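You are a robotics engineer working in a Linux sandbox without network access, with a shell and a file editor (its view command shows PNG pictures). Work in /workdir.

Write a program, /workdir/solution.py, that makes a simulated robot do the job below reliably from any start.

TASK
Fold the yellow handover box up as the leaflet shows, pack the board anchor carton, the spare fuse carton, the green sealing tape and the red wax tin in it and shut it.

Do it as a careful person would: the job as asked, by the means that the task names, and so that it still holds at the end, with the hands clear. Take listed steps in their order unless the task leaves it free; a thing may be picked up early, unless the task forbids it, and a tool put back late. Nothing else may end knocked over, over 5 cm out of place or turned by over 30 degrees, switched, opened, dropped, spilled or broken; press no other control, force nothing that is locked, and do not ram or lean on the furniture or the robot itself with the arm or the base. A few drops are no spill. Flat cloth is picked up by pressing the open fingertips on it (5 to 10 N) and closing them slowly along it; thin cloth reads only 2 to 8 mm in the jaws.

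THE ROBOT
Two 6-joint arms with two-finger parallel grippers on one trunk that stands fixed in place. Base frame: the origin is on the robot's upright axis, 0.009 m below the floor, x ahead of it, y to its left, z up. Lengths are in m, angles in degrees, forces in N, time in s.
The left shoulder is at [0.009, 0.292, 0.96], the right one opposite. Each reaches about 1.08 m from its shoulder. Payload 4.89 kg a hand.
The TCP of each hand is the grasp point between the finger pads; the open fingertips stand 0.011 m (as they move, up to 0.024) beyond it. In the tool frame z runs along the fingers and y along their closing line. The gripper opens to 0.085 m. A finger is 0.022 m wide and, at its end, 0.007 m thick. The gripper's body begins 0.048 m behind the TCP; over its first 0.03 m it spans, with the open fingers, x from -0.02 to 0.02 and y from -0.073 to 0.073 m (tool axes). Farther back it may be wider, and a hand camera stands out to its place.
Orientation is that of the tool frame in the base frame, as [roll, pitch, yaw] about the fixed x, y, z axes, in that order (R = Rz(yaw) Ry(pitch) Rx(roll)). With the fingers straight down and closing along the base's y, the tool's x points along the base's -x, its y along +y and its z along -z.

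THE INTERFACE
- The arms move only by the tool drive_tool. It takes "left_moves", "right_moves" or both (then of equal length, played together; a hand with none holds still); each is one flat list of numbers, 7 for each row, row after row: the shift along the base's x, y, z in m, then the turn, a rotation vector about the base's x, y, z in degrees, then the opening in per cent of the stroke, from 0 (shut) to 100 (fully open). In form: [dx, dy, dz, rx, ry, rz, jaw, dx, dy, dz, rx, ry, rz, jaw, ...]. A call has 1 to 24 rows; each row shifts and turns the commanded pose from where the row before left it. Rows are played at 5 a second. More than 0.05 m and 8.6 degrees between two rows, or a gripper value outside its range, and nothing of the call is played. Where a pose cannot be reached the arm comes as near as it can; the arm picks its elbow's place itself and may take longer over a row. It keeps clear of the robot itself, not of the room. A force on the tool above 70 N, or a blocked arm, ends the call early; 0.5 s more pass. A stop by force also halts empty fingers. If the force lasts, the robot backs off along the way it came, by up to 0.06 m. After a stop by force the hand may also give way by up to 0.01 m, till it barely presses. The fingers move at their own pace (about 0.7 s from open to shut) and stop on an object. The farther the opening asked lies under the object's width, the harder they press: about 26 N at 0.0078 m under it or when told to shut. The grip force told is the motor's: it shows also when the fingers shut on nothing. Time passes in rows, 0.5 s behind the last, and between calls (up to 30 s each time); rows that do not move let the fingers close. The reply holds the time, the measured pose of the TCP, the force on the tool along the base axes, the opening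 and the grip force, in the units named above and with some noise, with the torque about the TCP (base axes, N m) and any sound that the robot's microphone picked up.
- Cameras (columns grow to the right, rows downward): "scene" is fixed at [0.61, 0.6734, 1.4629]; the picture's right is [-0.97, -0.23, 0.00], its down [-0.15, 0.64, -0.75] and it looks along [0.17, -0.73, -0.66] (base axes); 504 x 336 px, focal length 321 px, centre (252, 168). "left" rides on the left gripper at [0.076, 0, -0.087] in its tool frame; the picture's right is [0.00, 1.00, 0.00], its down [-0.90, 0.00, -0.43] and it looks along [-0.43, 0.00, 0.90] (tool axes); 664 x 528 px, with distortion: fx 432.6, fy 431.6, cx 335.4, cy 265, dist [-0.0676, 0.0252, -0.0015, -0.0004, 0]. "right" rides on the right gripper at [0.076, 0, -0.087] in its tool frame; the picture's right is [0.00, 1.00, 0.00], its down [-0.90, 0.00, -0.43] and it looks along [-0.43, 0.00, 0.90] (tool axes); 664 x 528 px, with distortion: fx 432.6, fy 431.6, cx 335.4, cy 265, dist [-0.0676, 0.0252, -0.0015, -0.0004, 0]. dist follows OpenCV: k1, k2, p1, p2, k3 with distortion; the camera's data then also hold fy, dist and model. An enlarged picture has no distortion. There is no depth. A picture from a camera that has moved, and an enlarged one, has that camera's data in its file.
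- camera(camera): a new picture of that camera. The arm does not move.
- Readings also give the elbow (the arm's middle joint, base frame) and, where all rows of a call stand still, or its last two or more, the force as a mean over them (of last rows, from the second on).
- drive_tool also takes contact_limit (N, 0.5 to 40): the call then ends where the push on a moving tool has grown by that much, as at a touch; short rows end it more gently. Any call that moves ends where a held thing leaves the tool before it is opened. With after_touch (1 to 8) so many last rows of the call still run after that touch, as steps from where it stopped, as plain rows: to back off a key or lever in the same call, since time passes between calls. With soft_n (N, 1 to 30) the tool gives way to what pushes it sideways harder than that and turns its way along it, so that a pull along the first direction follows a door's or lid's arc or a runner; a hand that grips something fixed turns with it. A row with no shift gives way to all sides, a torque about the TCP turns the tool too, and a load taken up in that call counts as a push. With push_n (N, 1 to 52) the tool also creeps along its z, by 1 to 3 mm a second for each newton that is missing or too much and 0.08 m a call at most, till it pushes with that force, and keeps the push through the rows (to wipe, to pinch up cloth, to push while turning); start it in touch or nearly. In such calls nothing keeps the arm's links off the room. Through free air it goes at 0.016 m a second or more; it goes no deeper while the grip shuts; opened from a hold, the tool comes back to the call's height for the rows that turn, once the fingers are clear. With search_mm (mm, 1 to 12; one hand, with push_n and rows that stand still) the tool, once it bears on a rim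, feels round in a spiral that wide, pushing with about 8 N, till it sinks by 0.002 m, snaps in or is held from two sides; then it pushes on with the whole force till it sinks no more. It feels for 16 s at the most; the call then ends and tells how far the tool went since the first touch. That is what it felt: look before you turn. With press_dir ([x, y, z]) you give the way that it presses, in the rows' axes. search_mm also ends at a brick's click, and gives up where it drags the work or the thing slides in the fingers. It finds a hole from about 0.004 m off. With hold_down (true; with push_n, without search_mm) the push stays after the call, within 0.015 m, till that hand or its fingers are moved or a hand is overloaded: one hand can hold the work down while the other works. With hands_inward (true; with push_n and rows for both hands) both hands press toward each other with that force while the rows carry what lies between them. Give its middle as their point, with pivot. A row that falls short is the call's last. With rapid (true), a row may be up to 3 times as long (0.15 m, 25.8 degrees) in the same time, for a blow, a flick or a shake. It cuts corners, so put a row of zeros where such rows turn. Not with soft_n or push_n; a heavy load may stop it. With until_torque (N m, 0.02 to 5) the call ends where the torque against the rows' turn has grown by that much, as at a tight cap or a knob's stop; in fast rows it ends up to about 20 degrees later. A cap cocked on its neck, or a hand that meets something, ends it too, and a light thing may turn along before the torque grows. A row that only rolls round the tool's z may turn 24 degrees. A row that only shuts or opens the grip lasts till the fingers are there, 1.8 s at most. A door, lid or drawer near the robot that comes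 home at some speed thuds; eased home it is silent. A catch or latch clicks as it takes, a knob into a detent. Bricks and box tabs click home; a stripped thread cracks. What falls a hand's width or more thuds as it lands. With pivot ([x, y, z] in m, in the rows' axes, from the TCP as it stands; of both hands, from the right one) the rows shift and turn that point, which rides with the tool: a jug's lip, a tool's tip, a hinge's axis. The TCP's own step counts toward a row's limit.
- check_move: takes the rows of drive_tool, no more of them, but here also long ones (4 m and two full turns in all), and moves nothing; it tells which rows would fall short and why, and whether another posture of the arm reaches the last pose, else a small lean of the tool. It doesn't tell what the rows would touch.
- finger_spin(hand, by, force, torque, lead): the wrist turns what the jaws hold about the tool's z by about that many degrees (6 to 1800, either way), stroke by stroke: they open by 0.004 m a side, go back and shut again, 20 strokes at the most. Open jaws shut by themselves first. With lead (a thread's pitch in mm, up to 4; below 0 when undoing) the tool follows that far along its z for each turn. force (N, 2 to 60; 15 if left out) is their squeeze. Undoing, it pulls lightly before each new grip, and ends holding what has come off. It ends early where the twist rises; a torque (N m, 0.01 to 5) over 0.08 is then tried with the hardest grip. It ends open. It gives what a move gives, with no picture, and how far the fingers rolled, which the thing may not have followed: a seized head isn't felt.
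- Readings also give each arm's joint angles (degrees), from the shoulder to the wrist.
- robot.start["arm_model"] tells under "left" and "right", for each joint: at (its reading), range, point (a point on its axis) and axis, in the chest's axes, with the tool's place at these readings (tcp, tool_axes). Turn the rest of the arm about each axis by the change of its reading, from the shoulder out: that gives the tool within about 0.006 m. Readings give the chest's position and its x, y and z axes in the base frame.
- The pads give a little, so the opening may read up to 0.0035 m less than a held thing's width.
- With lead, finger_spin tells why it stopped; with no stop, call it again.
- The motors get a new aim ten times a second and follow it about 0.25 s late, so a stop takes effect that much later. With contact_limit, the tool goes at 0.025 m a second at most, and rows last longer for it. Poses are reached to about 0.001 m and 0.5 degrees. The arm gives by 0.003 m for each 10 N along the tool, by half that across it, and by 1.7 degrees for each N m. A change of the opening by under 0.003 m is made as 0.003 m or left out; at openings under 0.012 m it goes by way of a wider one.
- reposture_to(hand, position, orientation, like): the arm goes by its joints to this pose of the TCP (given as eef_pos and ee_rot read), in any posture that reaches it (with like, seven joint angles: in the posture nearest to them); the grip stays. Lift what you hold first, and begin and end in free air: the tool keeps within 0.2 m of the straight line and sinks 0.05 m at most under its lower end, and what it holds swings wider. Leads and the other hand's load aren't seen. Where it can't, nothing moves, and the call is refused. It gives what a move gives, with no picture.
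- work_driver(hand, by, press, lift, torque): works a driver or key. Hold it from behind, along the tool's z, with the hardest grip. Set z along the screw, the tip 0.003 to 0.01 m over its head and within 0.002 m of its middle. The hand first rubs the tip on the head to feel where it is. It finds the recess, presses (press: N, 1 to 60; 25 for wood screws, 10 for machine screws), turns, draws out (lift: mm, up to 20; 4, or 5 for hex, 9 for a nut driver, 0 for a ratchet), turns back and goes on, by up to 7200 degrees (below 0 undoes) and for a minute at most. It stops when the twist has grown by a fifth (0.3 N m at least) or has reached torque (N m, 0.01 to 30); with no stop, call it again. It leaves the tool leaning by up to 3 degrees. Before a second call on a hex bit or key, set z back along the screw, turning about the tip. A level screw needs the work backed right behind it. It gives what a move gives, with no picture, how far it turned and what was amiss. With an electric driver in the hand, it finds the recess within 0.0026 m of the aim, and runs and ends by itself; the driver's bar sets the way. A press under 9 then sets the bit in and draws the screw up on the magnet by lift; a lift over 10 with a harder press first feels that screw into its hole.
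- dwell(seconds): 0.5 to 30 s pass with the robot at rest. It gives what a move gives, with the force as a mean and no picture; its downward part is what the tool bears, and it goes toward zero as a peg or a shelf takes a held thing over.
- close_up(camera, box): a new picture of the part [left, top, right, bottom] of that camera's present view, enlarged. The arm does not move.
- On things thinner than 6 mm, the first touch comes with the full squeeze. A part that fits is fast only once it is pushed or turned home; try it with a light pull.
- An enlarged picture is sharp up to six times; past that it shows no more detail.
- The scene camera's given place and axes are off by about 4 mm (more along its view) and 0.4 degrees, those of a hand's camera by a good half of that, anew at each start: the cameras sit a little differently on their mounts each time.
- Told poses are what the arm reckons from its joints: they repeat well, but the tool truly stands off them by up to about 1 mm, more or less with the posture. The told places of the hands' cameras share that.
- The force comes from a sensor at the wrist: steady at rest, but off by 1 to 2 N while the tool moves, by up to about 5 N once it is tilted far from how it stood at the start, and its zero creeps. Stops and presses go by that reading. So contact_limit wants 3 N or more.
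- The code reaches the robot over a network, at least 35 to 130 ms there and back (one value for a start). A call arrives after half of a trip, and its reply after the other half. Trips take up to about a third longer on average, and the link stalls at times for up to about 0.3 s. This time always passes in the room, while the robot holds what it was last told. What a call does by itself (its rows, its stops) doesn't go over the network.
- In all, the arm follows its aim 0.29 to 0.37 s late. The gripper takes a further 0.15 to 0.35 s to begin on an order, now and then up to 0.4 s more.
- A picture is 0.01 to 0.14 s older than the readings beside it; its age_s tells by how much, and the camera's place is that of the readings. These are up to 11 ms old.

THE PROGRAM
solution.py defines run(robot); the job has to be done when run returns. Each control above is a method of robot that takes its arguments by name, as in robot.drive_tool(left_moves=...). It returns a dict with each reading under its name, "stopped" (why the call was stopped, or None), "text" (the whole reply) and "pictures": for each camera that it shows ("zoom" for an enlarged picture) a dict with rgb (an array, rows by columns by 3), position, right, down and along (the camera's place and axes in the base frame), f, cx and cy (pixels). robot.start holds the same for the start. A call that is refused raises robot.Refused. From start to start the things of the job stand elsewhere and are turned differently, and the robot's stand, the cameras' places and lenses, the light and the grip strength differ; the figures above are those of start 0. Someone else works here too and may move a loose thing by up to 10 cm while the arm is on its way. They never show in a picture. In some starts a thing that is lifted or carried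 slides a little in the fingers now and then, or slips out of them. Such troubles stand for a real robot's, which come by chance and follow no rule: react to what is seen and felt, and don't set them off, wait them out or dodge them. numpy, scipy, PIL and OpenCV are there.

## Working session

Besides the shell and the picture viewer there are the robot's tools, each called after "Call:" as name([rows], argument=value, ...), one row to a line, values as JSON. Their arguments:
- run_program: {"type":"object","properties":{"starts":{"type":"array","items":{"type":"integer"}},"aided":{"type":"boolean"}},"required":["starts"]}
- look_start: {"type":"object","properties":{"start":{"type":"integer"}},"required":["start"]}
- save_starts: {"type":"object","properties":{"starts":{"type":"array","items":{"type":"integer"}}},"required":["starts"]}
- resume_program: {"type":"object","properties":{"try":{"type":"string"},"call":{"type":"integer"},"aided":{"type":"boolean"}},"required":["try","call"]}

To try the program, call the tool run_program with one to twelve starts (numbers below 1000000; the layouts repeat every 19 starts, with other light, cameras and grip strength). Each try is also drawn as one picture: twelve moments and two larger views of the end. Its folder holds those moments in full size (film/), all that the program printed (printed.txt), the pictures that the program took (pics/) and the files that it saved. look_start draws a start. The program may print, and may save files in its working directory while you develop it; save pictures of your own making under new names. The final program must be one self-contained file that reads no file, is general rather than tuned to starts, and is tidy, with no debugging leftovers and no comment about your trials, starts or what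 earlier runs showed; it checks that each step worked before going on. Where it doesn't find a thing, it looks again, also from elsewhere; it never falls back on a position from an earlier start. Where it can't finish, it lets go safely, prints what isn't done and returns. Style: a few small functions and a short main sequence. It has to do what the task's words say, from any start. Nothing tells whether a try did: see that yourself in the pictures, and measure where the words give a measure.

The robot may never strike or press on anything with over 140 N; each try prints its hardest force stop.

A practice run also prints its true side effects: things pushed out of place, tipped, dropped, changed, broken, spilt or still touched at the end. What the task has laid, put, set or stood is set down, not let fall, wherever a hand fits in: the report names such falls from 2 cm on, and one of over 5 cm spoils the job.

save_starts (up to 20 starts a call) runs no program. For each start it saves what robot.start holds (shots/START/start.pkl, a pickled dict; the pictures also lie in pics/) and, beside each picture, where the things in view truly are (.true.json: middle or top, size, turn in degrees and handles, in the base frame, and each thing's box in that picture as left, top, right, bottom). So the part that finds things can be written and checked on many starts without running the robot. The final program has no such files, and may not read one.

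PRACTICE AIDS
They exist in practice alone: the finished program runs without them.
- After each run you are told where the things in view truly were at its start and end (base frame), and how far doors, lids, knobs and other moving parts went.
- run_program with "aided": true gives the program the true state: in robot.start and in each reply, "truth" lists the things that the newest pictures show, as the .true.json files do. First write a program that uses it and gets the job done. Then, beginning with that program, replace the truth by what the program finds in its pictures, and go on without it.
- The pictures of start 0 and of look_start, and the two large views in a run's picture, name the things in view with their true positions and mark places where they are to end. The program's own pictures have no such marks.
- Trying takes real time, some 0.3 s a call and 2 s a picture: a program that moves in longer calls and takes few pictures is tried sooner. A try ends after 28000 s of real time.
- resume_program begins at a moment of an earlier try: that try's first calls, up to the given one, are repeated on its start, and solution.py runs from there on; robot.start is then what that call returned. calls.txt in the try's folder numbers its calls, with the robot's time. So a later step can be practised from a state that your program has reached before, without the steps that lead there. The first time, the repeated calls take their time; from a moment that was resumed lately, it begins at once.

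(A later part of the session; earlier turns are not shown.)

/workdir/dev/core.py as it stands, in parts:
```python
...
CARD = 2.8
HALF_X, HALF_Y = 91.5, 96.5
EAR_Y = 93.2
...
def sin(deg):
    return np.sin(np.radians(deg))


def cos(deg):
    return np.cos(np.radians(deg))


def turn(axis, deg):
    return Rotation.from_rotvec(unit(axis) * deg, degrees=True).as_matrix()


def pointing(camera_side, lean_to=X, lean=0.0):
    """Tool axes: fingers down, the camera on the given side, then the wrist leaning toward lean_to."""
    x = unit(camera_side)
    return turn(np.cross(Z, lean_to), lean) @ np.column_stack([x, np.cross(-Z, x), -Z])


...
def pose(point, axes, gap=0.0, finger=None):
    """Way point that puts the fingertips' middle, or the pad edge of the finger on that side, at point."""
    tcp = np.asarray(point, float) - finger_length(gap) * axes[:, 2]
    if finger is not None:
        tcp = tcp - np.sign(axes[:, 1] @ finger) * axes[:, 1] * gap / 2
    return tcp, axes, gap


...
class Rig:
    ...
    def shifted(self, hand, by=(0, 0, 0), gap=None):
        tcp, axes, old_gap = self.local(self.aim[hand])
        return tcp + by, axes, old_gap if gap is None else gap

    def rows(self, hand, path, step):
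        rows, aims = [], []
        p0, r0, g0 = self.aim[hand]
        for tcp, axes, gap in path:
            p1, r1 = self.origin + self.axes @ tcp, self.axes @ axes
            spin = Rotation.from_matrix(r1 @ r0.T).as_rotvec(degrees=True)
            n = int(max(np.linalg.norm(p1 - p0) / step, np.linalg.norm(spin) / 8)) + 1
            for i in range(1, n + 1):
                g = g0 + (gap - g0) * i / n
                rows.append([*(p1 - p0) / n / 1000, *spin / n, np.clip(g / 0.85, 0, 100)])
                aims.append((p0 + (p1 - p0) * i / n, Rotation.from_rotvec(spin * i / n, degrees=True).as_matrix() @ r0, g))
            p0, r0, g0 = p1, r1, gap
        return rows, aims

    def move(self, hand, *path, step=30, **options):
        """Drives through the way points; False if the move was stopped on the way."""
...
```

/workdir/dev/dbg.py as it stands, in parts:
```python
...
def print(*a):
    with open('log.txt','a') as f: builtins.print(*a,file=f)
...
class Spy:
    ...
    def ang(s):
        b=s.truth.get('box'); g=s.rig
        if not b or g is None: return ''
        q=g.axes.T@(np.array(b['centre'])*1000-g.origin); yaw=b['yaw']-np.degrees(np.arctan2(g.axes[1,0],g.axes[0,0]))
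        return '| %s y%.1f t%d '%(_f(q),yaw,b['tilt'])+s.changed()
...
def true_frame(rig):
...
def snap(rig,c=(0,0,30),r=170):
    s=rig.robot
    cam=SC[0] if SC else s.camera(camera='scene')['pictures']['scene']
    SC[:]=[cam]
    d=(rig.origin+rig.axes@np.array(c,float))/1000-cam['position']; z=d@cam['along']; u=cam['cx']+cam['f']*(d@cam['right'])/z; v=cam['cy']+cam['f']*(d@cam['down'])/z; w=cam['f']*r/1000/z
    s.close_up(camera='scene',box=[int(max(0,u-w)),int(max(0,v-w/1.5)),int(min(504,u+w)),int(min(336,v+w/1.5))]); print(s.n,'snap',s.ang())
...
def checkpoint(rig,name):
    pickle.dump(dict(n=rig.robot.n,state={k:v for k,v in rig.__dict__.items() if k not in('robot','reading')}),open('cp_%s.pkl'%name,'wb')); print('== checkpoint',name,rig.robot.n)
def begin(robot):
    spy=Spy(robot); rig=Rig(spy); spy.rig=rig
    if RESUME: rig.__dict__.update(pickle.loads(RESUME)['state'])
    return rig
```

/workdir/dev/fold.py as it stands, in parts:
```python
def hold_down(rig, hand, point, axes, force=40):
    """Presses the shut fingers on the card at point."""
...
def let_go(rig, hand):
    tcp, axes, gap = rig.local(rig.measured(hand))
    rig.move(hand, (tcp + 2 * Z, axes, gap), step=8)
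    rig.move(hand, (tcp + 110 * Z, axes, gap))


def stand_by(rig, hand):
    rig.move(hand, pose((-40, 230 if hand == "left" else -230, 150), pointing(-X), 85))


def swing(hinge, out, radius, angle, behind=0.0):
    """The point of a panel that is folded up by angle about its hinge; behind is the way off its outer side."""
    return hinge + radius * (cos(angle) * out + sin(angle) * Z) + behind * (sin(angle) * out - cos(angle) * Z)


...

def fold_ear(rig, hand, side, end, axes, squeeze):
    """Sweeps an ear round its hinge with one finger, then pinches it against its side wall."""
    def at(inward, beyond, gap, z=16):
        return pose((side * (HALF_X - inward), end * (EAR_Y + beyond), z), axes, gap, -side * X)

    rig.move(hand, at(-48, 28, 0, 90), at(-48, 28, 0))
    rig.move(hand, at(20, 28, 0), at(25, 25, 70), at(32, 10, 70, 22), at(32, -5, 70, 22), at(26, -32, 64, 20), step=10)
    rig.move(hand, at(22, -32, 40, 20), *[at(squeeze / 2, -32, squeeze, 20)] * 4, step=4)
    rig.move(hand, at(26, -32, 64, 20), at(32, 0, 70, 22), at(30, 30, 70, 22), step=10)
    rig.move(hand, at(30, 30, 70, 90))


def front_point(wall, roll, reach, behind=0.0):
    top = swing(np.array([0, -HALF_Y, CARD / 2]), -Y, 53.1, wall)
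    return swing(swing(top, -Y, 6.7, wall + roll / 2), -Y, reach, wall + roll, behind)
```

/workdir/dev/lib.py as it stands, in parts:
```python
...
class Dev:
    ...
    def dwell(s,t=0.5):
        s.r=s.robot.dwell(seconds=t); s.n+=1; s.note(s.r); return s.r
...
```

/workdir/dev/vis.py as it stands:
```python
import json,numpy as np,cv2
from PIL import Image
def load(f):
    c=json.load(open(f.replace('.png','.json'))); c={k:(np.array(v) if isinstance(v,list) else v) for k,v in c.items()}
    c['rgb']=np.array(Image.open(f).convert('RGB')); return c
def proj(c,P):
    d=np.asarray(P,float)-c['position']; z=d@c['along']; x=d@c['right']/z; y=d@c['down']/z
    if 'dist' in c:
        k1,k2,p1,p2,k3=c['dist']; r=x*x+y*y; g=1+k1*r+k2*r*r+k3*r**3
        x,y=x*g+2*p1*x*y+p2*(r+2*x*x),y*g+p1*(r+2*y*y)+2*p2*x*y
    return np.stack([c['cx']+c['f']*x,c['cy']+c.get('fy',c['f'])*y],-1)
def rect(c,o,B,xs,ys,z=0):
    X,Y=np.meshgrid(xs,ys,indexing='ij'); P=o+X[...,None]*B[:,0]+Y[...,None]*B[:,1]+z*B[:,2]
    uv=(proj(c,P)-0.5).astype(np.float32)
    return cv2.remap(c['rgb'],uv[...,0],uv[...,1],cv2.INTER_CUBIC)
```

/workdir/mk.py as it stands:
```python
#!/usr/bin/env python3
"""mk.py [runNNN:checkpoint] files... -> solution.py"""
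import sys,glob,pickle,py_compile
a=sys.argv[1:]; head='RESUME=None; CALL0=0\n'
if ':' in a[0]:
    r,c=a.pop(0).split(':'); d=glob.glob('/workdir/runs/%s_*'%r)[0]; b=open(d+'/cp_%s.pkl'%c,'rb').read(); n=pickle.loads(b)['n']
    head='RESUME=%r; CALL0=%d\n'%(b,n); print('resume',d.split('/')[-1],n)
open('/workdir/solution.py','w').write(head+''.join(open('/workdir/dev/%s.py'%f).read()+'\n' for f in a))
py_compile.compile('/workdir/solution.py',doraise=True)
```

Call:
resume_program(try="015_start7", call=59, aided=true)

```text
start 7: the program ran to its end; ended at 218 s after 28 calls; force stops 0; side effects: spares is still touched; picture: runs/024_start7/film.png
truly, at the start (base frame, m): yellow handover box middle [0.736, 0.188, 0.739], turned 10.0 degrees; board anchor carton middle [0.86, -0.182, 0.76], turned -172.0 degrees; yellow handover box inside top [0.735, 0.189, 0.741], turned 10.0 degrees; spare fuse carton middle [0.942, -0.078, 0.76], turned -166.0 degrees; green sealing tape middle [0.844, -0.097, 0.759], turned -169.0 degrees; red wax tin middle [0.958, -0.163, 0.76], turned -169.0 degrees; yellow handover box lid middle [0.695, 0.426, 0.739], turned to 0.0 degrees (shut 90.0, open 0.0); yellow handover box back wall middle [0.715, 0.309, 0.739], turned to -0.0 degrees (shut 90.0, open 0.0); yellow handover box left lid wing middle [0.588, 0.411, 0.739], turned to 0.0 degrees (shut 90.0, open 0.0); yellow handover box left back ear middle [0.599, 0.289, 0.739], turned to 0.0 degrees (shut 90.0, open 0.0); yellow handover box right lid wing middle [0.801, 0.447, 0.739], turned to 0.0 degrees (shut 90.0, open 0.0); yellow handover box lid flap middle [0.676, 0.537, 0.739], turned to 0.0 degrees (shut 90.0, open 0.0); yellow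 handover box right back ear middle [0.831, 0.328, 0.739], turned to 0.0 degrees (shut 90.0, open 0.0); yellow handover box left front ear middle [0.64, 0.047, 0.739], turned to -0.0 degrees (shut 90.0, open 0.0); yellow handover box left side middle [0.619, 0.168, 0.739], turned to 0.0 degrees (shut 90.0, open 0.0); yellow handover box inner wall middle [0.766, 0.008, 0.739], turned to -0.0 degrees (shut 90.0, open 0.0)
truly, at the end (base frame, m): yellow handover box middle [0.737, 0.187, 0.739], turned 9.0 degrees; board anchor carton middle [0.86, -0.182, 0.76], turned -172.0 degrees; yellow handover box inside top [0.737, 0.189, 0.741], turned 9.0 degrees; spare fuse carton middle [0.942, -0.078, 0.76], turned -166.0 degrees; green sealing tape middle [0.844, -0.097, 0.759], turned -169.0 degrees; red wax tin middle [0.958, -0.163, 0.76], turned -169.0 degrees; yellow handover box left side middle [0.65, 0.173, 0.766], turned to 97.2 degrees (shut 90.0, open 0.0); yellow handover box front wall middle [0.757, 0.066, 0.739], turned to 0.0 degrees (shut 90.0, open 0.0); yellow handover box wall top middle [0.762, 0.036, 0.739], turned to -0.0 degrees (shut 90.0, open 0.0); yellow handover box left back ear middle [0.611, 0.282, 0.768], turned to -45.2 degrees (shut 90.0, open 0.0); yellow handover box right side middle [0.833, 0.203, 0.765], turned to 76.8 degrees (shut 90.0, open 0.0); yellow handover box left front ear middle [0.648, 0.057, 0.768], turned to -45.2 degrees (shut 90.0, open 0.0); yellow handover box inner wall middle [0.767, 0.007, 0.739], turned to -0.0 degrees (shut 90.0, open 0.0); yellow handover box right front ear middle [0.862, 0.086, 0.763], turned to -19.3 degrees (shut 90.0, open 0.0); yellow handover box back wall middle [0.717, 0.309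, 0.739], turned to 0.0 degrees (shut 90.0, open 0.0); yellow handover box right back ear middle [0.823, 0.324, 0.763], turned to -19.3 degrees (shut 90.0, open 0.0)
truly, parts that move: yellow handover box lid turns from 90 (shut) to 0 (open) degrees: 0 at the start, 0 to 0 on the way, 0 at the end; yellow handover box back wall turns from 90 (shut) to 0 (open) degrees: -0 at the start, -0 to -0 on the way, 0 at the end; yellow handover box left lid wing turns from 90 (shut) to 0 (open) degrees: 0 at the start, 0 to 0 on the way, 0 at the end; yellow handover box left back ear turns from 90 (shut) to 0 (open) degrees: 0 at the start, -78.8 to 0 on the way, -45.2 at the end; yellow handover box right lid wing turns from 90 (shut) to 0 (open) degrees: 0 at the start, 0 to 0 on the way, 0 at the end; yellow handover box lid flap turns from 90 (shut) to 0 (open) degrees: 0 at the start, 0 to 0 on the way, 0 at the end; yellow handover box right back ear turns from 90 (shut) to 0 (open) degrees: 0 at the start, -19.3 to 0 on the way, -19.3 at the end; yellow handover box left front ear turns from 90 (shut) to 0 (open) degrees: -0 at the start, -78.8 to -0 on the way, -45.2 at the end
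```

```bash
cd /workdir && ./lg
```

```text
61 L -79.0,30.7,39.7 g85.2 F 0.0,-0.3,0.8 | -0,-1,1 y0.0 t0 lbe=-14 lfe=-15 ls=76 rbe=-19 rfe=-19 rs=77 
62 L -14.2,30.8,34.9 g85.2 F -2.6,-0.7,4.2 | -0,-1,1 y0.0 t0 lbe=-15 lfe=-15 ls=140 
63 L -72.1,31.0,44.2 g85.2 F 0.1,-0.4,0.5 | -0,-1,1 y0.0 t0 ls=77 
to 145 wait 0 76.9 100.5
64 L -13.6,31.0,34.7 g85.2 F -1.9,-1.2,5.8 | -0,-1,1 y0.0 t0 ls=141 
66 L -13.2,31.2,34.5 g85.2 F -1.6,-0.7,5.0 | -0,-1,1 y0.0 t0 lbe=-17 lfe=-17 
67 L -71.6,31.0,44.5 g85.2 F 0.7,-0.4,0.6 | -0,-1,1 y0.0 t0 lbe=-15 lfe=-15 ls=81 
to 145 wait 10 80.6 117.8
68 L -13.7,30.9,34.9 g85.2 F -1.1,-0.9,5.0 | -0,-1,1 y0.0 t0 lbe=-16 lfe=-16 ls=140 
70 L -13.6,30.9,34.8 g85.2 F -1.0,-0.9,4.9 | -0,-1,1 y0.0 t0  
71 L -71.6,30.8,44.4 g85.2 F 0.5,-0.5,0.5 | -0,-1,1 y0.0 t0 lbe=-15 lfe=-15 ls=81 
to 145 wait 20 80.6 144.9
72 L -7.4,30.8,24.2 g85.6 F -8.1,-0.3,19.8 | -0,-1,1 y0.0 t0 lbe=-52 lfe=-52 ls=154 
73 L -72.3,31.0,44.6 g85.2 F 0.3,-0.2,0.1 | -0,-1,1 y0.0 t0 lbe=-34 lfe=-34 ls=86 
to 172 wait 0 85.6 150.7
74 L -6.8,31.4,20.0 g86.0 F -5.7,-0.1,13.8 | -0,-1,1 y0.0 t0 lbe=-74 lfe=-74 ls=160 
75 L -72.3,31.2,45.0 g85.2 F 0.5,-0.2,1.3 | -0,-1,1 y0.0 t0 lbe=-36 lfe=-36 ls=89 
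to 172 wait 0 88.8 156.5
76 L -7.1,31.2,19.8 g85.6 F -5.2,0.5,14.8 | -0,-1,1 y0.0 t0 lbe=-75 lfe=-75 ls=160 
78 L -7.0,31.2,19.5 g85.6 F -5.3,0.5,14.3 | -0,-1,1 y0.0 t0 lbe=-77 lfe=-77 
79 L -72.6,31.3,44.8 g85.2 F 0.7,0.1,0.6 | -0,-1,1 y0.0 t0 lbe=-44 lfe=-44 ls=96 
to 172 wait 10 95.9 173.7
80 L -10.1,31.1,15.0 g86.8 F -15.4,4.2,41.2 | -0,-1,1 y0.0 t0 lbe=-79 lfe=-79 ls=162 
81 L -72.5,31.3,44.9 g85.2 F 0.5,-0.3,0.6 | 1,-1,1 y0.0 t0 lbe=-44 lfe=-44 ls=96 
to 195 wait 0 96.4 179.4
82 L -10.0,30.9,15.0 g86.8 F -15.1,4.0,41.3 | 1,-1,1 y0.0 t0 lbe=-79 lfe=-79 ls=162 
84 L -9.5,30.7,14.7 g86.8 F -13.0,3.0,40.4 | 1,-1,1 y-1.0 t0  
85 L -73.4,30.8,44.3 g85.2 F 1.0,-0.3,0.4 | 1,-1,1 y-1.0 t0 lbe=-45 lfe=-45 ls=97 
to 195 wait 10 97.2 196.6
87 L -73.3,30.8,44.2 g85.2 F 0.7,-0.2,0.5 | 1,-1,1 y-1.0 t0  
```

```bash
cd /workdir
python3 - <<'E'
import re
s=open('/workdir/dev/fold.py').read()
s=s.replace("at(-48, 28, 0, 90), at(-48, 28, 0))","at(-66, 28, 0, 90), at(-66, 28, 0))")
s=s.replace("*[at(squeeze / 2, -32, squeeze, 20)] * 4, step=4)\n","at(squeeze / 2, -32, squeeze, 20), step=4)\n    rig.wait(3)\n")
open('/workdir/dev/fold.py','w').write(s)
s=open('/workdir/dev/core.py').read()
s=s.replace("    def rows(self","    def wait(self, seconds):\n        self.reading = self.robot.dwell(seconds=seconds)\n\n    def rows(self")
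open('/workdir/dev/core.py','w').write(s)
s=open('/workdir/dev/dbg.py').read()
s=s.replace("            return r\n","            if name=='dwell' and g is not None and not s.quiet: print(s.n,'wait',s.ang())\n            return r\n")
open('/workdir/dev/dbg.py','w').write(s)
E
cat > dev/x6.py <<'E'
def keep(rig,hand,f=42): rig.move(hand,*[rig.shifted(hand)]*3,push_n=f,press_dir=[0,0,-1],hold_down=True)
H=np.array([0,-HALF_Y,CARD/2])
def run(robot):
    rig=begin(robot); h='left'
    for s in (-1,1):
        out=s*X; axes=pointing(Y,out,6); hinge=np.array([s*HALF_X,45,CARD/2])
        def at(a,r=44): return pose(swing(hinge,out,r,a,CARD/2),axes,85,out)
        rig.move(h,pose(hinge+50*out+90*Z,axes,85,out),at(50))
        rig.move(h,*[at(a) for a in np.linspace(70,178,12)],step=12); rig.wait(4)
        rig.move(h,*[at(a) for a in np.linspace(178,70,10)],pose(hinge+20*out+90*Z,axes,85,out),step=15)
    checkpoint(rig,'sides')
    for s,g in ((1,30),(-1,24)):
        snap(rig); fold_ear(rig,'left',s,1,pointing(Y,Y,5),g)
    snap(rig); stand_by(rig,'left'); let_go(rig,'right')
    hold_down(rig,'right',(0,-185),pointing(-X,-Y,30),25); snap(rig); true_frame(rig)
    for s in (1,-1):
        fold_ear(rig,'left',s,-1,pointing(Y,Y,3 if s>0 else 12),28); snap(rig)
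    stand_by(rig,'left'); let_go(rig,'right'); stand_by(rig,'right'); snap(rig); true_frame(rig)
    hold_down(rig,'left',(0,-40),pointing(-X,Y,40)); keep(rig,'left'); snap(rig)
    checkpoint(rig,'ears')
E
./mk.py 015:sides core fold dbg x6
```

```text
resume 015_start7 59
```

Call:
resume_program(try="015_start7", call=59, aided=true)

```text
start 7: the program crashed; ended at 126 s after 13 calls; force stops 1, the hardest at 70 N; side effects: spares is still touched; spares right back ear is still touched; picture: runs/025_start7/film.png
truly, at the start (base frame, m): yellow handover box middle [0.736, 0.188, 0.739], turned 10.0 degrees; board anchor carton middle [0.86, -0.182, 0.76], turned -172.0 degrees; yellow handover box inside top [0.735, 0.189, 0.741], turned 10.0 degrees; spare fuse carton middle [0.942, -0.078, 0.76], turned -166.0 degrees; green sealing tape middle [0.844, -0.097, 0.759], turned -169.0 degrees; red wax tin middle [0.958, -0.163, 0.76], turned -169.0 degrees; yellow handover box lid middle [0.695, 0.426, 0.739], turned to 0.0 degrees (shut 90.0, open 0.0); yellow handover box back wall middle [0.715, 0.309, 0.739], turned to -0.0 degrees (shut 90.0, open 0.0); yellow handover box left lid wing middle [0.588, 0.411, 0.739], turned to 0.0 degrees (shut 90.0, open 0.0); yellow handover box left back ear middle [0.599, 0.289, 0.739], turned to 0.0 degrees (shut 90.0, open 0.0); yellow handover box right lid wing middle [0.801, 0.447, 0.739], turned to 0.0 degrees (shut 90.0, open 0.0); yellow handover box lid flap middle [0.676, 0.537, 0.739], turned to 0.0 degrees (shut 90.0, open 0.0); yellow handover box right back ear middle [0.831, 0.328, 0.739], turned to 0.0 degrees (shut 90.0, open 0.0); yellow handover box left front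 ear middle [0.64, 0.047, 0.739], turned to -0.0 degrees (shut 90.0, open 0.0); yellow handover box left side middle [0.619, 0.168, 0.739], turned to 0.0 degrees (shut 90.0, open 0.0); yellow handover box inner wall middle [0.766, 0.008, 0.739], turned to -0.0 degrees (shut 90.0, open 0.0)
truly, at the end (base frame, m): yellow handover box middle [0.733, 0.184, 0.742], turned 11.0 degrees; board anchor carton middle [0.86, -0.182, 0.76], turned -172.0 degrees; yellow handover box inside top [0.732, 0.186, 0.743], turned 11.0 degrees; spare fuse carton middle [0.942, -0.078, 0.76], turned -166.0 degrees; green sealing tape middle [0.844, -0.097, 0.759], turned -169.0 degrees; red wax tin middle [0.958, -0.163, 0.76], turned -169.0 degrees; yellow handover box right back ear middle [0.781, 0.317, 0.765], turned to 17.8 degrees (shut 90.0, open 0.0); yellow handover box front wall middle [0.757, 0.063, 0.739], turned to 1.4 degrees (shut 90.0, open 0.0); yellow handover box wall top middle [0.762, 0.034, 0.739], turned to -0.0 degrees (shut 90.0, open 0.0); yellow handover box right side middle [0.812, 0.199, 0.766], turned to 112.6 degrees (shut 90.0, open 0.0); yellow handover box left side middle [0.645, 0.166, 0.768], turned to 93.6 degrees (shut 90.0, open 0.0); yellow handover box right front ear middle [0.853, 0.09, 0.771], turned to -42.0 degrees (shut 90.0, open 0.0); yellow handover box back wall middle [0.709, 0.305, 0.742], turned to -6.2 degrees (shut 90.0, open 0.0); yellow handover box inner wall middle [0.768, 0.005, 0.739], turned to -0.0 degrees (shut 90.0, open 0.0); yellow handover box left front ear middle [0.647, 0.05, 0.767], turned to -43.3 degrees (shut 90.0, open 0.0); yellow handover box right lid wing middle [0.791, 0.445, 0.739], turned to 0.1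 degrees (shut 90.0, open 0.0)
truly, parts that move: yellow handover box lid turns from 90 (shut) to 0 (open) degrees: 0 at the start, 0 to 0 on the way, 0 at the end; yellow handover box back wall turns from 90 (shut) to 0 (open) degrees: -0 at the start, -6.2 to -0 on the way, -6.2 at the end; yellow handover box left lid wing turns from 90 (shut) to 0 (open) degrees: 0 at the start, 0 to 0 on the way, 0 at the end; yellow handover box left back ear turns from 90 (shut) to 0 (open) degrees: 0 at the start, -78.9 to 0 on the way, -43.3 at the end; yellow handover box right lid wing turns from 90 (shut) to 0 (open) degrees: 0 at the start, 0 to 0.1 on the way, 0.1 at the end; yellow handover box lid flap turns from 90 (shut) to 0 (open) degrees: 0 at the start, 0 to 0 on the way, 0 at the end; yellow handover box right back ear turns from 90 (shut) to 0 (open) degrees: 0 at the start, -77.2 to 17.8 on the way, 17.8 at the end; yellow handover box left front ear turns from 90 (shut) to 0 (open) degrees: -0 at the start, -78.9 to -0 on the way, -43.3 at the end
Traceback (most recent call last):
  File "solution.py", line 285, in run
    snap(rig); fold_ear(rig,'left',s,1,pointing(Y,Y,5),g)
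               ~~~~~~~~^^^^^^^^^^^^^^^^^^^^^^^^^^^^^^^^^^
  File "solution.py", line 199, in fold_ear
    rig.move(hand, at(20, 28, 0), at(25, 25, 70), at(32, 10, 70, 22), at(32, -5, 70, 22), at(26, -32, 64, 20), step=10)
    ~~~~~~~~^^^^^^^^^^^^^^^^^^^^^^^^^^^^^^^^^^^^^^^^^^^^^^^^^^^^^^^^^^^^^^^^^^^^^^^^^^^^^^^^^^^^^^^^^^^^^^^^^^^^^^^^^^^
  File "solution.py", line 111, in move
    raise Failed(f"the {hand} hand could not follow its path")
<run_path>.Failed: the left hand could not follow its path
```

```bash
cd /workdir && ./lg
```

```text
61 L -79.4,45.7,39.3 g85.2 F -0.4,-0.1,0.6 | -0,-1,1 y0.0 t0 lbe=-14 lfe=-15 ls=76 rbe=-19 rfe=-19 rs=77 
62 L -8.4,45.4,18.2 g86.0 F -9.1,-0.3,18.8 | -0,-1,1 y0.0 t0 lbe=-75 lfe=-75 ls=161 
63 wait | -0,-1,1 y0.0 t0 lbe=-79 lfe=-79
64 L -70.2,45.6,96.8 g85.2 F -0.1,-0.2,0.2 | -0,-1,1 y0.0 t0 lbe=-43 lfe=-43 ls=94 
65 L 78.0,45.0,40.0 g85.2 F 0.1,-0.4,0.8 | -0,-1,1 y0.0 t0  
66 L 10.3,45.1,19.9 g86.8 F 8.6,2.5,16.2 | -0,-1,1 y0.0 t0 rbe=-61 rfe=-61 rs=157 
67 wait | -0,-1,1 y0.0 t0 rbe=-77 rfe=-77 rs=161
68 L 67.7,45.0,97.2 g85.2 F 0.4,-0.6,-0.1 | -0,-1,1 y0.0 t0 rbe=-42 rfe=-42 rs=93 
== checkpoint sides 68
70 snap | -0,-1,1 y0.0 t0 
71 L 156.3,122.1,17.2 g0.0 F 0.5,-0.3,1.0 | -0,-1,1 y0.0 t0  
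72 L 97.1,95.2,28.1 g69.2 F 2.0,1.2,5.2 | -4,-3,4 y1.0 t1 bw=-6 fw=1 rbe=18 rs=113 stops so far: 1, the hardest at 70 N | stopped in row 19 (right hand): the force on the tool passed its limit at 70 N (the readings are from after the stop); the commanded pose is now the measured one
```

```bash
cd /workdir && python3 - <<'E'
s=open('/workdir/dev/fold.py').read()
a=s.index("def fold_ear"); b=s.index("def front_point")
s=s[:a]+'''def fold_ear(rig, hand, side, end, to):
    """Grips an ear and turns it round its hinge, with the side wall leaning out so that the ear clears the floor."""
    def at(angle, gap=0, lean=7, away=(0, 0, 0)):
        along = cos(angle) * end * Y - sin(angle) * side * X
        point = turn(side * Y, lean) @ (40 * along + 26 * Z) + (side * HALF_X, end * EAR_Y, CARD / 2)
        return *pose(point + away, pointing(side * along, side * X, lean))[:2], gap

    beside = 24 * side * X
    rig.move(hand, at(0, 85, 0, beside + 60 * Z), at(0, 85, 0, beside - 10 * Z))
    rig.move(hand, at(0, 30, 4, beside / 3), at(0, 8), at(0), at(0), at(0), step=5)
    rig.move(hand, *[at(a) for a in np.linspace(0, to, 20)])
    rig.wait(4)
    rig.move(hand, *[at(a) for a in np.linspace(to, 82, 9)], at(82, lean=2), at(82, 25, 2), at(82, 25, 2))
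    rig.move(hand, at(82, 25, 2, 60 * Z))


'''+s[b:]
open('/workdir/dev/fold.py','w').write(s)
E
cat > dev/x6.py <<'E'
def keep(rig,hand,f=42): rig.move(hand,*[rig.shifted(hand)]*3,push_n=f,press_dir=[0,0,-1],hold_down=True)
H=np.array([0,-HALF_Y,CARD/2])
def run(robot):
    rig=begin(robot); h='left'
    for s,g in ((1,140),(-1,146)):
        snap(rig); fold_ear(rig,'left',s,1,g)
    snap(rig); stand_by(rig,'left'); let_go(rig,'right')
    hold_down(rig,'right',(-20,-185),pointing(-X,-Y,30),25); snap(rig); true_frame(rig)
    for s in (1,-1):
        fold_ear(rig,'left',s,-1,140); snap(rig)
    stand_by(rig,'left'); let_go(rig,'right'); stand_by(rig,'right'); snap(rig); true_frame(rig)
    hold_down(rig,'left',(0,0),pointing(-X,Y,40)); keep(rig,'left'); snap(rig)
    checkpoint(rig,'ears')
E
./mk.py 025:sides core fold dbg x6
```

```text
resume 025_start7 68
```

Call:
resume_program(try="025_start7", call=68, aided=true)

```text
start 7: the program ran to its end; ended at 239 s after 54 calls; force stops 0; side effects: spares is still touched; picture: runs/026_start7/film.png
truly, at the start (base frame, m): yellow handover box middle [0.736, 0.188, 0.739], turned 10.0 degrees; board anchor carton middle [0.86, -0.182, 0.76], turned -172.0 degrees; yellow handover box inside top [0.735, 0.189, 0.741], turned 10.0 degrees; spare fuse carton middle [0.942, -0.078, 0.76], turned -166.0 degrees; green sealing tape middle [0.844, -0.097, 0.759], turned -169.0 degrees; red wax tin middle [0.958, -0.163, 0.76], turned -169.0 degrees; yellow handover box lid middle [0.695, 0.426, 0.739], turned to 0.0 degrees (shut 90.0, open 0.0); yellow handover box back wall middle [0.715, 0.309, 0.739], turned to -0.0 degrees (shut 90.0, open 0.0); yellow handover box left lid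 wing middle [0.588, 0.411, 0.739], turned to 0.0 degrees (shut 90.0, open 0.0); yellow handover box left back ear middle [0.599, 0.289, 0.739], turned to 0.0 degrees (shut 90.0, open 0.0); yellow handover box right lid wing middle [0.801, 0.447, 0.739], turned to 0.0 degrees (shut 90.0, open 0.0); yellow handover box lid flap middle [0.676, 0.537, 0.739], turned to 0.0 degrees (shut 90.0, open 0.0); yellow handover box right back ear middle [0.831, 0.328, 0.739], turned to 0.0 degrees (shut 90.0, open 0.0); yellow handover box left front ear middle [0.64, 0.047, 0.739], turned to -0.0 degrees (shut 90.0, open 0.0); yellow handover box left side middle [0.619, 0.168, 0.739], turned to 0.0 degrees (shut 90.0, open 0.0); yellow handover box inner wall middle [0.766, 0.008, 0.739], turned to -0.0 degrees (shut 90.0, open 0.0)
truly, at the end (base frame, m): yellow handover box middle [0.736, 0.188, 0.739], turned 10.0 degrees; board anchor carton middle [0.86, -0.182, 0.76], turned -172.0 degrees; yellow handover box inside top [0.735, 0.189, 0.741], turned 10.0 degrees; spare fuse carton middle [0.942, -0.078, 0.76], turned -166.0 degrees; green sealing tape middle [0.844, -0.097, 0.759], turned -169.0 degrees; red wax tin middle [0.958, -0.163, 0.76], turned -169.0 degrees; yellow handover box left side middle [0.644, 0.171, 0.766], turned to 86.6 degrees (shut 90.0, open 0.0); yellow handover box right side middle [0.826, 0.204, 0.766], turned to 88.2 degrees (shut 90.0, open 0.0); yellow handover box right back ear middle [0.781, 0.295, 0.767], turned to 80.7 degrees (shut 90.0, open 0.0); yellow handover box back wall middle [0.714, 0.309, 0.739], turned to 0.0 degrees (shut 90.0, open 0.0); yellow handover box left front ear middle [0.69, 0.08, 0.768], turned to 81.2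 degrees (shut 90.0, open 0.0); yellow handover box right front ear middle [0.815, 0.103, 0.767], turned to 80.8 degrees (shut 90.0, open 0.0); yellow handover box front wall middle [0.757, 0.066, 0.739], turned to 0.0 degrees (shut 90.0, open 0.0); yellow handover box wall top middle [0.763, 0.037, 0.739], turned to -0.2 degrees (shut 90.0, open 0.0); yellow handover box inner wall middle [0.768, 0.008, 0.739], turned to 0.2 degrees (shut 90.0, open 0.0); spares board middle [0.901, -0.13, 0.744], turned -169.0 degrees
truly, parts that move: yellow handover box lid turns from 90 (shut) to 0 (open) degrees: 0 at the start, 0 to 0 on the way, 0 at the end; yellow handover box back wall turns from 90 (shut) to 0 (open) degrees: -0 at the start, -0.1 to 0.1 on the way, 0 at the end; yellow handover box left lid wing turns from 90 (shut) to 0 (open) degrees: 0 at the start, 0 to 0 on the way, 0 at the end; yellow handover box left back ear turns from 90 (shut) to 0 (open) degrees: 0 at the start, -78.9 to 146.3 on the way, 82.1 at the end; yellow handover box right lid wing turns from 90 (shut) to 0 (open) degrees: 0 at the start, 0 to 0 on the way, 0 at the end; yellow handover box lid flap turns from 90 (shut) to 0 (open) degrees: 0 at the start, 0 to 0 on the way, -0 at the end; yellow handover box right back ear turns from 90 (shut) to 0 (open) degrees: 0 at the start, -77.2 to 139.7 on the way, 80.7 at the end; yellow handover box left front ear turns from 90 (shut) to 0 (open) degrees: -0 at the start, -78.9 to 140.6 on the way, 81.2 at the end
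```

```bash
cd /workdir && ./lg
```

```text
71 snap | -0,-1,1 y0.0 t0 lbe=-43 lfe=-43 ls=94 rbe=-42 rfe=-42 rs=93
72 L 114.4,133.7,31.7 g85.2 F 0.7,-0.7,0.8 | -0,-1,1 y0.0 t0  
73 L 94.1,133.6,28.6 g3.2 F 3.0,-0.2,0.8 | -0,-1,1 y0.0 t0 rbe=0 rs=83 
74 L 67.6,60.8,31.8 g2.8 F -2.3,-7.5,0.9 | -0,-1,1 y0.0 t0 rbe=140 
75 wait | -0,-1,1 y0.0 t0 rfe=-41
76 L 51.8,99.7,31.1 g24.8 F 0.4,-0.6,0.7 | -0,-1,1 y0.0 t0 rbe=81 rs=86 
77 L 51.7,100.0,90.7 g24.8 F 0.2,-0.2,0.5 | -0,-1,1 y0.0 t0  
78 snap | -0,-1,1 y0.0 t0 
79 L -116.8,133.3,31.7 g85.2 F 0.4,-0.5,0.9 | -0,-1,1 y0.0 t0  
80 L -95.8,133.3,28.9 g3.2 F 2.4,-0.7,1.5 | -0,-1,1 y0.0 t0 lbe=-0 ls=83 
81 L -72.8,58.2,31.8 g2.8 F 4.0,-4.0,1.0 | -0,-1,1 y0.0 t0 lbe=146 
82 wait | -0,-1,1 y0.0 t0 
83 L -53.9,98.7,31.0 g24.8 F 0.9,-0.4,0.3 | -1,-1,1 y0.0 t0 lbe=82 ls=88 
84 L -54.0,98.5,91.2 g24.8 F -0.1,-0.3,0.0 | -1,-1,1 y0.0 t0  
85 snap | -1,-1,1 y0.0 t0 
86 L -40.9,230.0,151.7 g85.2 F 0.1,-0.6,0.2 | -1,-1,1 y0.0 t0  
87 R -0.7,-50.4,10.8 g0.0 F -1.3,0.1,1.4 | -1,-1,1 y0.0 t0  
88 R -0.7,-50.5,118.9 g0.0 F -1.5,-0.1,1.7 | -1,-1,1 y0.0 t0  
89 R -20.0,-185.1,15.5 g0.0 F -1.0,0.4,2.1 | -1,-1,1 y0.0 t0  
90 R -20.1,-185.3,4.8 g0.0 F -0.6,-0.5,3.0 | -1,-1,1 y0.0 t0  stopped in row 9 (right hand): touch
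91 R -20.0,-185.1,4.0 g0.0 F -3.5,-0.6,10.2 | -1,-1,1 y0.0 t0  
92 R -20.0,-185.0,3.1 g0.0 F -7.0,-0.8,21.4 | -1,-1,1 y0.0 t0  
93 R -20.0,-185.0,3.1 g0.0 F -0.9,-0.5,24.9 | -1,-1,1 y0.0 t0  
94 R -20.0,-185.0,3.0 g0.0 F 0.3,1.7,26.5 | -1,-1,1 y0.0 t0  
95 snap | -1,-1,1 y0.0 t0 
96 L 115.4,-133.2,31.2 g85.2 F 0.7,-0.2,0.5 | -0,-0,1 y0.0 t0  
97 L 95.2,-133.2,28.3 g2.8 F 1.1,0.1,0.4 | -0,-0,1 y0.0 t0 rfe=0 rs=84 
98 L 69.7,-62.4,31.3 g2.8 F 1.4,-2.8,0.5 | -0,-0,1 y0.0 t0 rfe=140 
99 wait | -0,-0,1 y0.0 t0 
100 L 53.2,-98.5,29.8 g24.8 F -0.1,-0.4,0.4 | -0,-0,1 y0.0 t0 rfe=81 rs=88 
101 L 52.9,-98.8,89.8 g24.8 F 0.2,-0.0,0.5 | -0,-0,1 y0.0 t0  
102 snap | -0,-0,1 y0.0 t0 
103 L -116.0,-133.4,31.4 g85.2 F -0.2,-0.3,0.8 | -0,-0,1 y0.0 t0  
104 L -94.4,-133.3,28.8 g2.8 F 2.2,0.0,0.3 | -0,-0,1 y0.0 t0 lfe=-0 ls=82 
105 L -69.0,-63.0,31.8 g3.2 F 4.2,-0.9,1.4 | -0,-0,1 y0.0 t0 lfe=141 
106 wait | -0,-0,1 y0.0 t0 
107 L -53.3,-98.3,30.4 g24.8 F 0.6,-0.3,0.7 | -0,-0,1 y0.0 t0 lfe=81 ls=87 
108 L -53.1,-99.0,90.7 g24.8 F 0.8,-0.1,0.5 | -0,-0,1 y0.0 t0  
109 snap | -0,-0,1 y0.0 t0 
110 L -40.4,230.7,151.1 g84.8 F 0.2,-0.3,0.6 | -0,-0,1 y0.0 t0  
111 R -18.0,-184.0,5.0 g0.0 F -1.4,-0.7,2.4 | 0,1,1 y0.0 t0  
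112 R -18.1,-184.0,112.6 g0.0 F -0.6,-0.3,1.3 | 0,1,1 y0.0 t0  
113 R -39.2,-230.0,149.2 g85.2 F -0.3,0.7,-0.6 | 0,1,1 y0.0 t0  
114 snap | 0,1,1 y0.0 t0 
115 L -0.0,0.3,16.7 g0.0 F 0.9,0.4,0.2 | -0,0,1 y0.0 t0  
116 L 0.1,0.3,5.3 g0.0 F 1.3,0.5,1.6 | -0,0,1 y0.0 t0  stopped in row 10 (left hand): touch
117 L 0.1,0.2,4.6 g0.0 F -2.2,-0.0,17.1 | -0,0,1 y0.0 t0  
118 L 0.1,0.3,4.7 g0.0 F -3.9,-1.5,32.8 | -0,0,1 y0.0 t0  
119 L 0.0,0.3,4.8 g0.0 F -1.0,0.5,40.8 | -0,0,1 y0.0 t0  
120 L 0.0,0.3,4.8 g0.0 F -0.5,0.6,40.4 | -0,0,1 y0.0 t0  
121 L 0.1,0.3,4.8 g0.0 F -1.0,0.5,43.0 | 1,-0,1 y0.0 t0  
122 snap | 1,-0,1 y0.0 t0 
== checkpoint ears 122
```

```bash
cd /workdir
cat tmp/top.py; ls tmp; cat geo.py | head -60
```

```text
import sys; sys.path.insert(0,'dev')
from vis import *
ims=[]
for s in range(19):
    c=load(f'shots/{s}/pics/000_scene.png'); T={}
    for k in ('scene','left','right'):
        for t in json.load(open(f'shots/{s}/pics/000_{k}.true.json'))['things']: T[t['name']]=t
    z=T['yellow handover box']['centre'][2]
    xs=np.arange(1.25,0.45,-0.004); ys=np.arange(0.9,-0.6,-0.004)
    im=rect(c,np.array([0,0,z]),np.eye(3),xs,ys).copy()
    P=lambda x,y:(int((0.9-y)/0.004),int((1.25-x)/0.004))
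    for y,col in ((0.42,(0,255,0)),(-0.42,(255,0,0))): cv2.circle(im,P(0.06,y),int(0.925/0.004),col,1)
    cv2.putText(im,str(s),(3,14),0,0.5,(0,255,255),1); ims.append(im)
ims.append(ims[0]*0)
Image.fromarray(np.vstack([np.hstack(ims[i:i+4]) for i in range(0,20,4)])).save('tmp/m.png')
all0.png
all1.png
m.png
rect.png
top.py
import json,numpy as np,collections
acc=collections.defaultdict(list)
for i in range(19):
    d={}
    for c in ['scene','left','right']:
        for x in json.load(open(f'shots/{i}/pics/000_{c}.true.json'))['things']: d[x['name']]=x
    b=d['yellow handover box']; c=np.array(b['centre'])
    # yaw from centre-line parts
    P=[c[:2]]
    for n in ['back wall','front wall','wall top','inner wall','lid','lid flap']:
        x=d.get('yellow handover box '+n)
        if x: P+= [x['pivot'][:2],x['centre'][:2]]
    P=np.array(P); m=P.mean(0); u=np.linalg.svd(P-m)[2][0]; u*=np.sign(u[1])
    R=np.array([[u[1],u[0],0],[-u[0],u[1],0],[0,0,1]])
    for n,x in d.items():
        if 'pivot' in x:
            acc[n[20:],'pivot'].append(R.T@(np.array(x['pivot'])-c))
            acc[n[20:],'centre'].append(R.T@(np.array(x['centre'])-c))
            if 'handles' in x: acc[n[20:],'h'].append(R.T@(np.array(x['handles'][0])-c))
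    it=np.mean([d[n]['centre'] for n in ['board anchor carton','spare fuse carton','green sealing tape','red wax tin']],0)
    print(i,c,round(np.degrees(np.arctan2(-u[0],u[1])),1),'bearing',round(np.degrees(np.arctan2(c[1],c[0])),1),'board in box frame',(R.T@(it-c)).round(3), 'r',np.hypot(c[0],c[1]).round(3))
for k in sorted(acc): print(k,len(acc[k]),(np.mean(acc[k],0)*1000).round(1),(np.std(acc[k],0)*1000).round(1))
```

```bash
cd /workdir && python3 tmp/top.py && python3 - <<'E'
import json,numpy as np,pickle
L=[]
for s in range(19):
    T={}
    for k in ('scene','left','right'):
        for t in json.load(open(f'/workdir/shots/{s}/pics/000_{k}.true.json'))['things']: T[t['name']]=t
    b=T['yellow handover box']; c=np.array(b['centre'][:2]); yaw=b['yaw']
    it=np.mean([T[n]['centre'][:2] for n in ['board anchor carton','spare fuse carton','green sealing tape','red wax tin']],0)
    R=np.array([[np.cos(np.radians(yaw)),-np.sin(np.radians(yaw))],[np.sin(np.radians(yaw)),np.cos(np.radians(yaw))]])
    l=R.T@((0.06,0.42)-c); r=R.T@((0.06,-0.42)-c)
    print(s,c,yaw,'board',(R.T@(it-c)*1000).round(),T.get('spares board',{}).get('yaw'),'L',(l*1000).round(),round(np.hypot(*l),3),'R',(r*1000).round(),round(np.hypot(*r),3),[k for k in T if 'yellow' not in k and k not in ['board anchor carton','spare fuse carton','green sealing tape','red wax tin']])
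E
```

```text
0 [ 0.763 -0.014] -22.0 board [ 120. -360.] 49.0 L [-814.  139.] 0.826 R [-500. -640.] 0.812 ['spares board']
1 [0.822 0.123] -19.0 board [ 151. -378.] 42.0 L [-817.   33.] 0.818 R [-544. -761.] 0.936 ['spares board']
2 [0.821 0.29 ] 2.0 board [ 106. -408.] None L [-756.  156.] 0.772 R [-785. -683.] 1.041 []
3 [0.778 0.196] 13.0 board [  27. -338.] -49.0 L [-649.  380.] 0.752 R [-838. -439.] 0.946 ['spares board']
4 [0.793 0.205] 9.0 board [ -46. -329.] 95.0 L [-690.  327.] 0.764 R [-822. -503.] 0.963 ['spares board']
5 [0.765 0.382] 29.0 board [-209. -492.] 11.0 L [-598.  375.] 0.706 R [-1005.  -360.] 1.068 ['spares board']
6 [0.728 0.342] 6.0 board [  30. -399.] None L [-656.  147.] 0.673 R [-744. -688.] 1.013 []
7 [0.736 0.188] 10.0 board [ 107. -342.] None L [-625.  346.] 0.715 R [-771. -481.] 0.909 []
8 [0.783 0.084] -18.0 board [ 117. -364.] 99.0 L [-791.   96.] 0.797 R [-532. -703.] 0.881 ['spares board']
9 [0.735 0.304] -16.0 board [ 164. -360.] 60.0 L [-681.  -75.] 0.685 R [-449. -882.] 0.99 ['spares board']
10 [0.832 0.186] 10.0 board [ -44. -314.] -176.0 L [-720.  365.] 0.807 R [-866. -463.] 0.981 ['spares board']
11 [0.766 0.308] 20.0 board [ -77. -417.] -117.0 L [-625.  347.] 0.715 R [-912. -443.] 1.014 ['spares board']
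12 [0.778 0.253] 24.0 board [-169. -413.] -126.0 L [-588.  445.] 0.737 R [-930. -323.] 0.984 ['spares board']
13 [0.797 0.029] 1.0 board [  33. -414.] -101.0 L [-730.  404.] 0.834 R [-745. -436.] 0.863 ['spares board']
14 [ 0.825 -0.033] 5.0 board [ -32. -350.] -59.0 L [-723.  518.] 0.889 R [-796. -319.] 0.857 ['spares board']
15 [0.78  0.358] 8.0 board [  29. -466.] None L [-704.  162.] 0.723 R [-821. -670.] 1.06 []
16 [0.734 0.382] 1.0 board [  98. -415.] 46.0 L [-673.   50.] 0.675 R [-688. -790.] 1.048 ['spares board']
17 [0.81  0.142] -11.0 board [ 188. -420.] None L [-789.  130.] 0.8 R [-629. -695.] 0.937 []
18 [0.713 0.386] 20.0 board [ -25. -483.] None L [-602.  255.] 0.654 R [-889. -534.] 1.037 []
```

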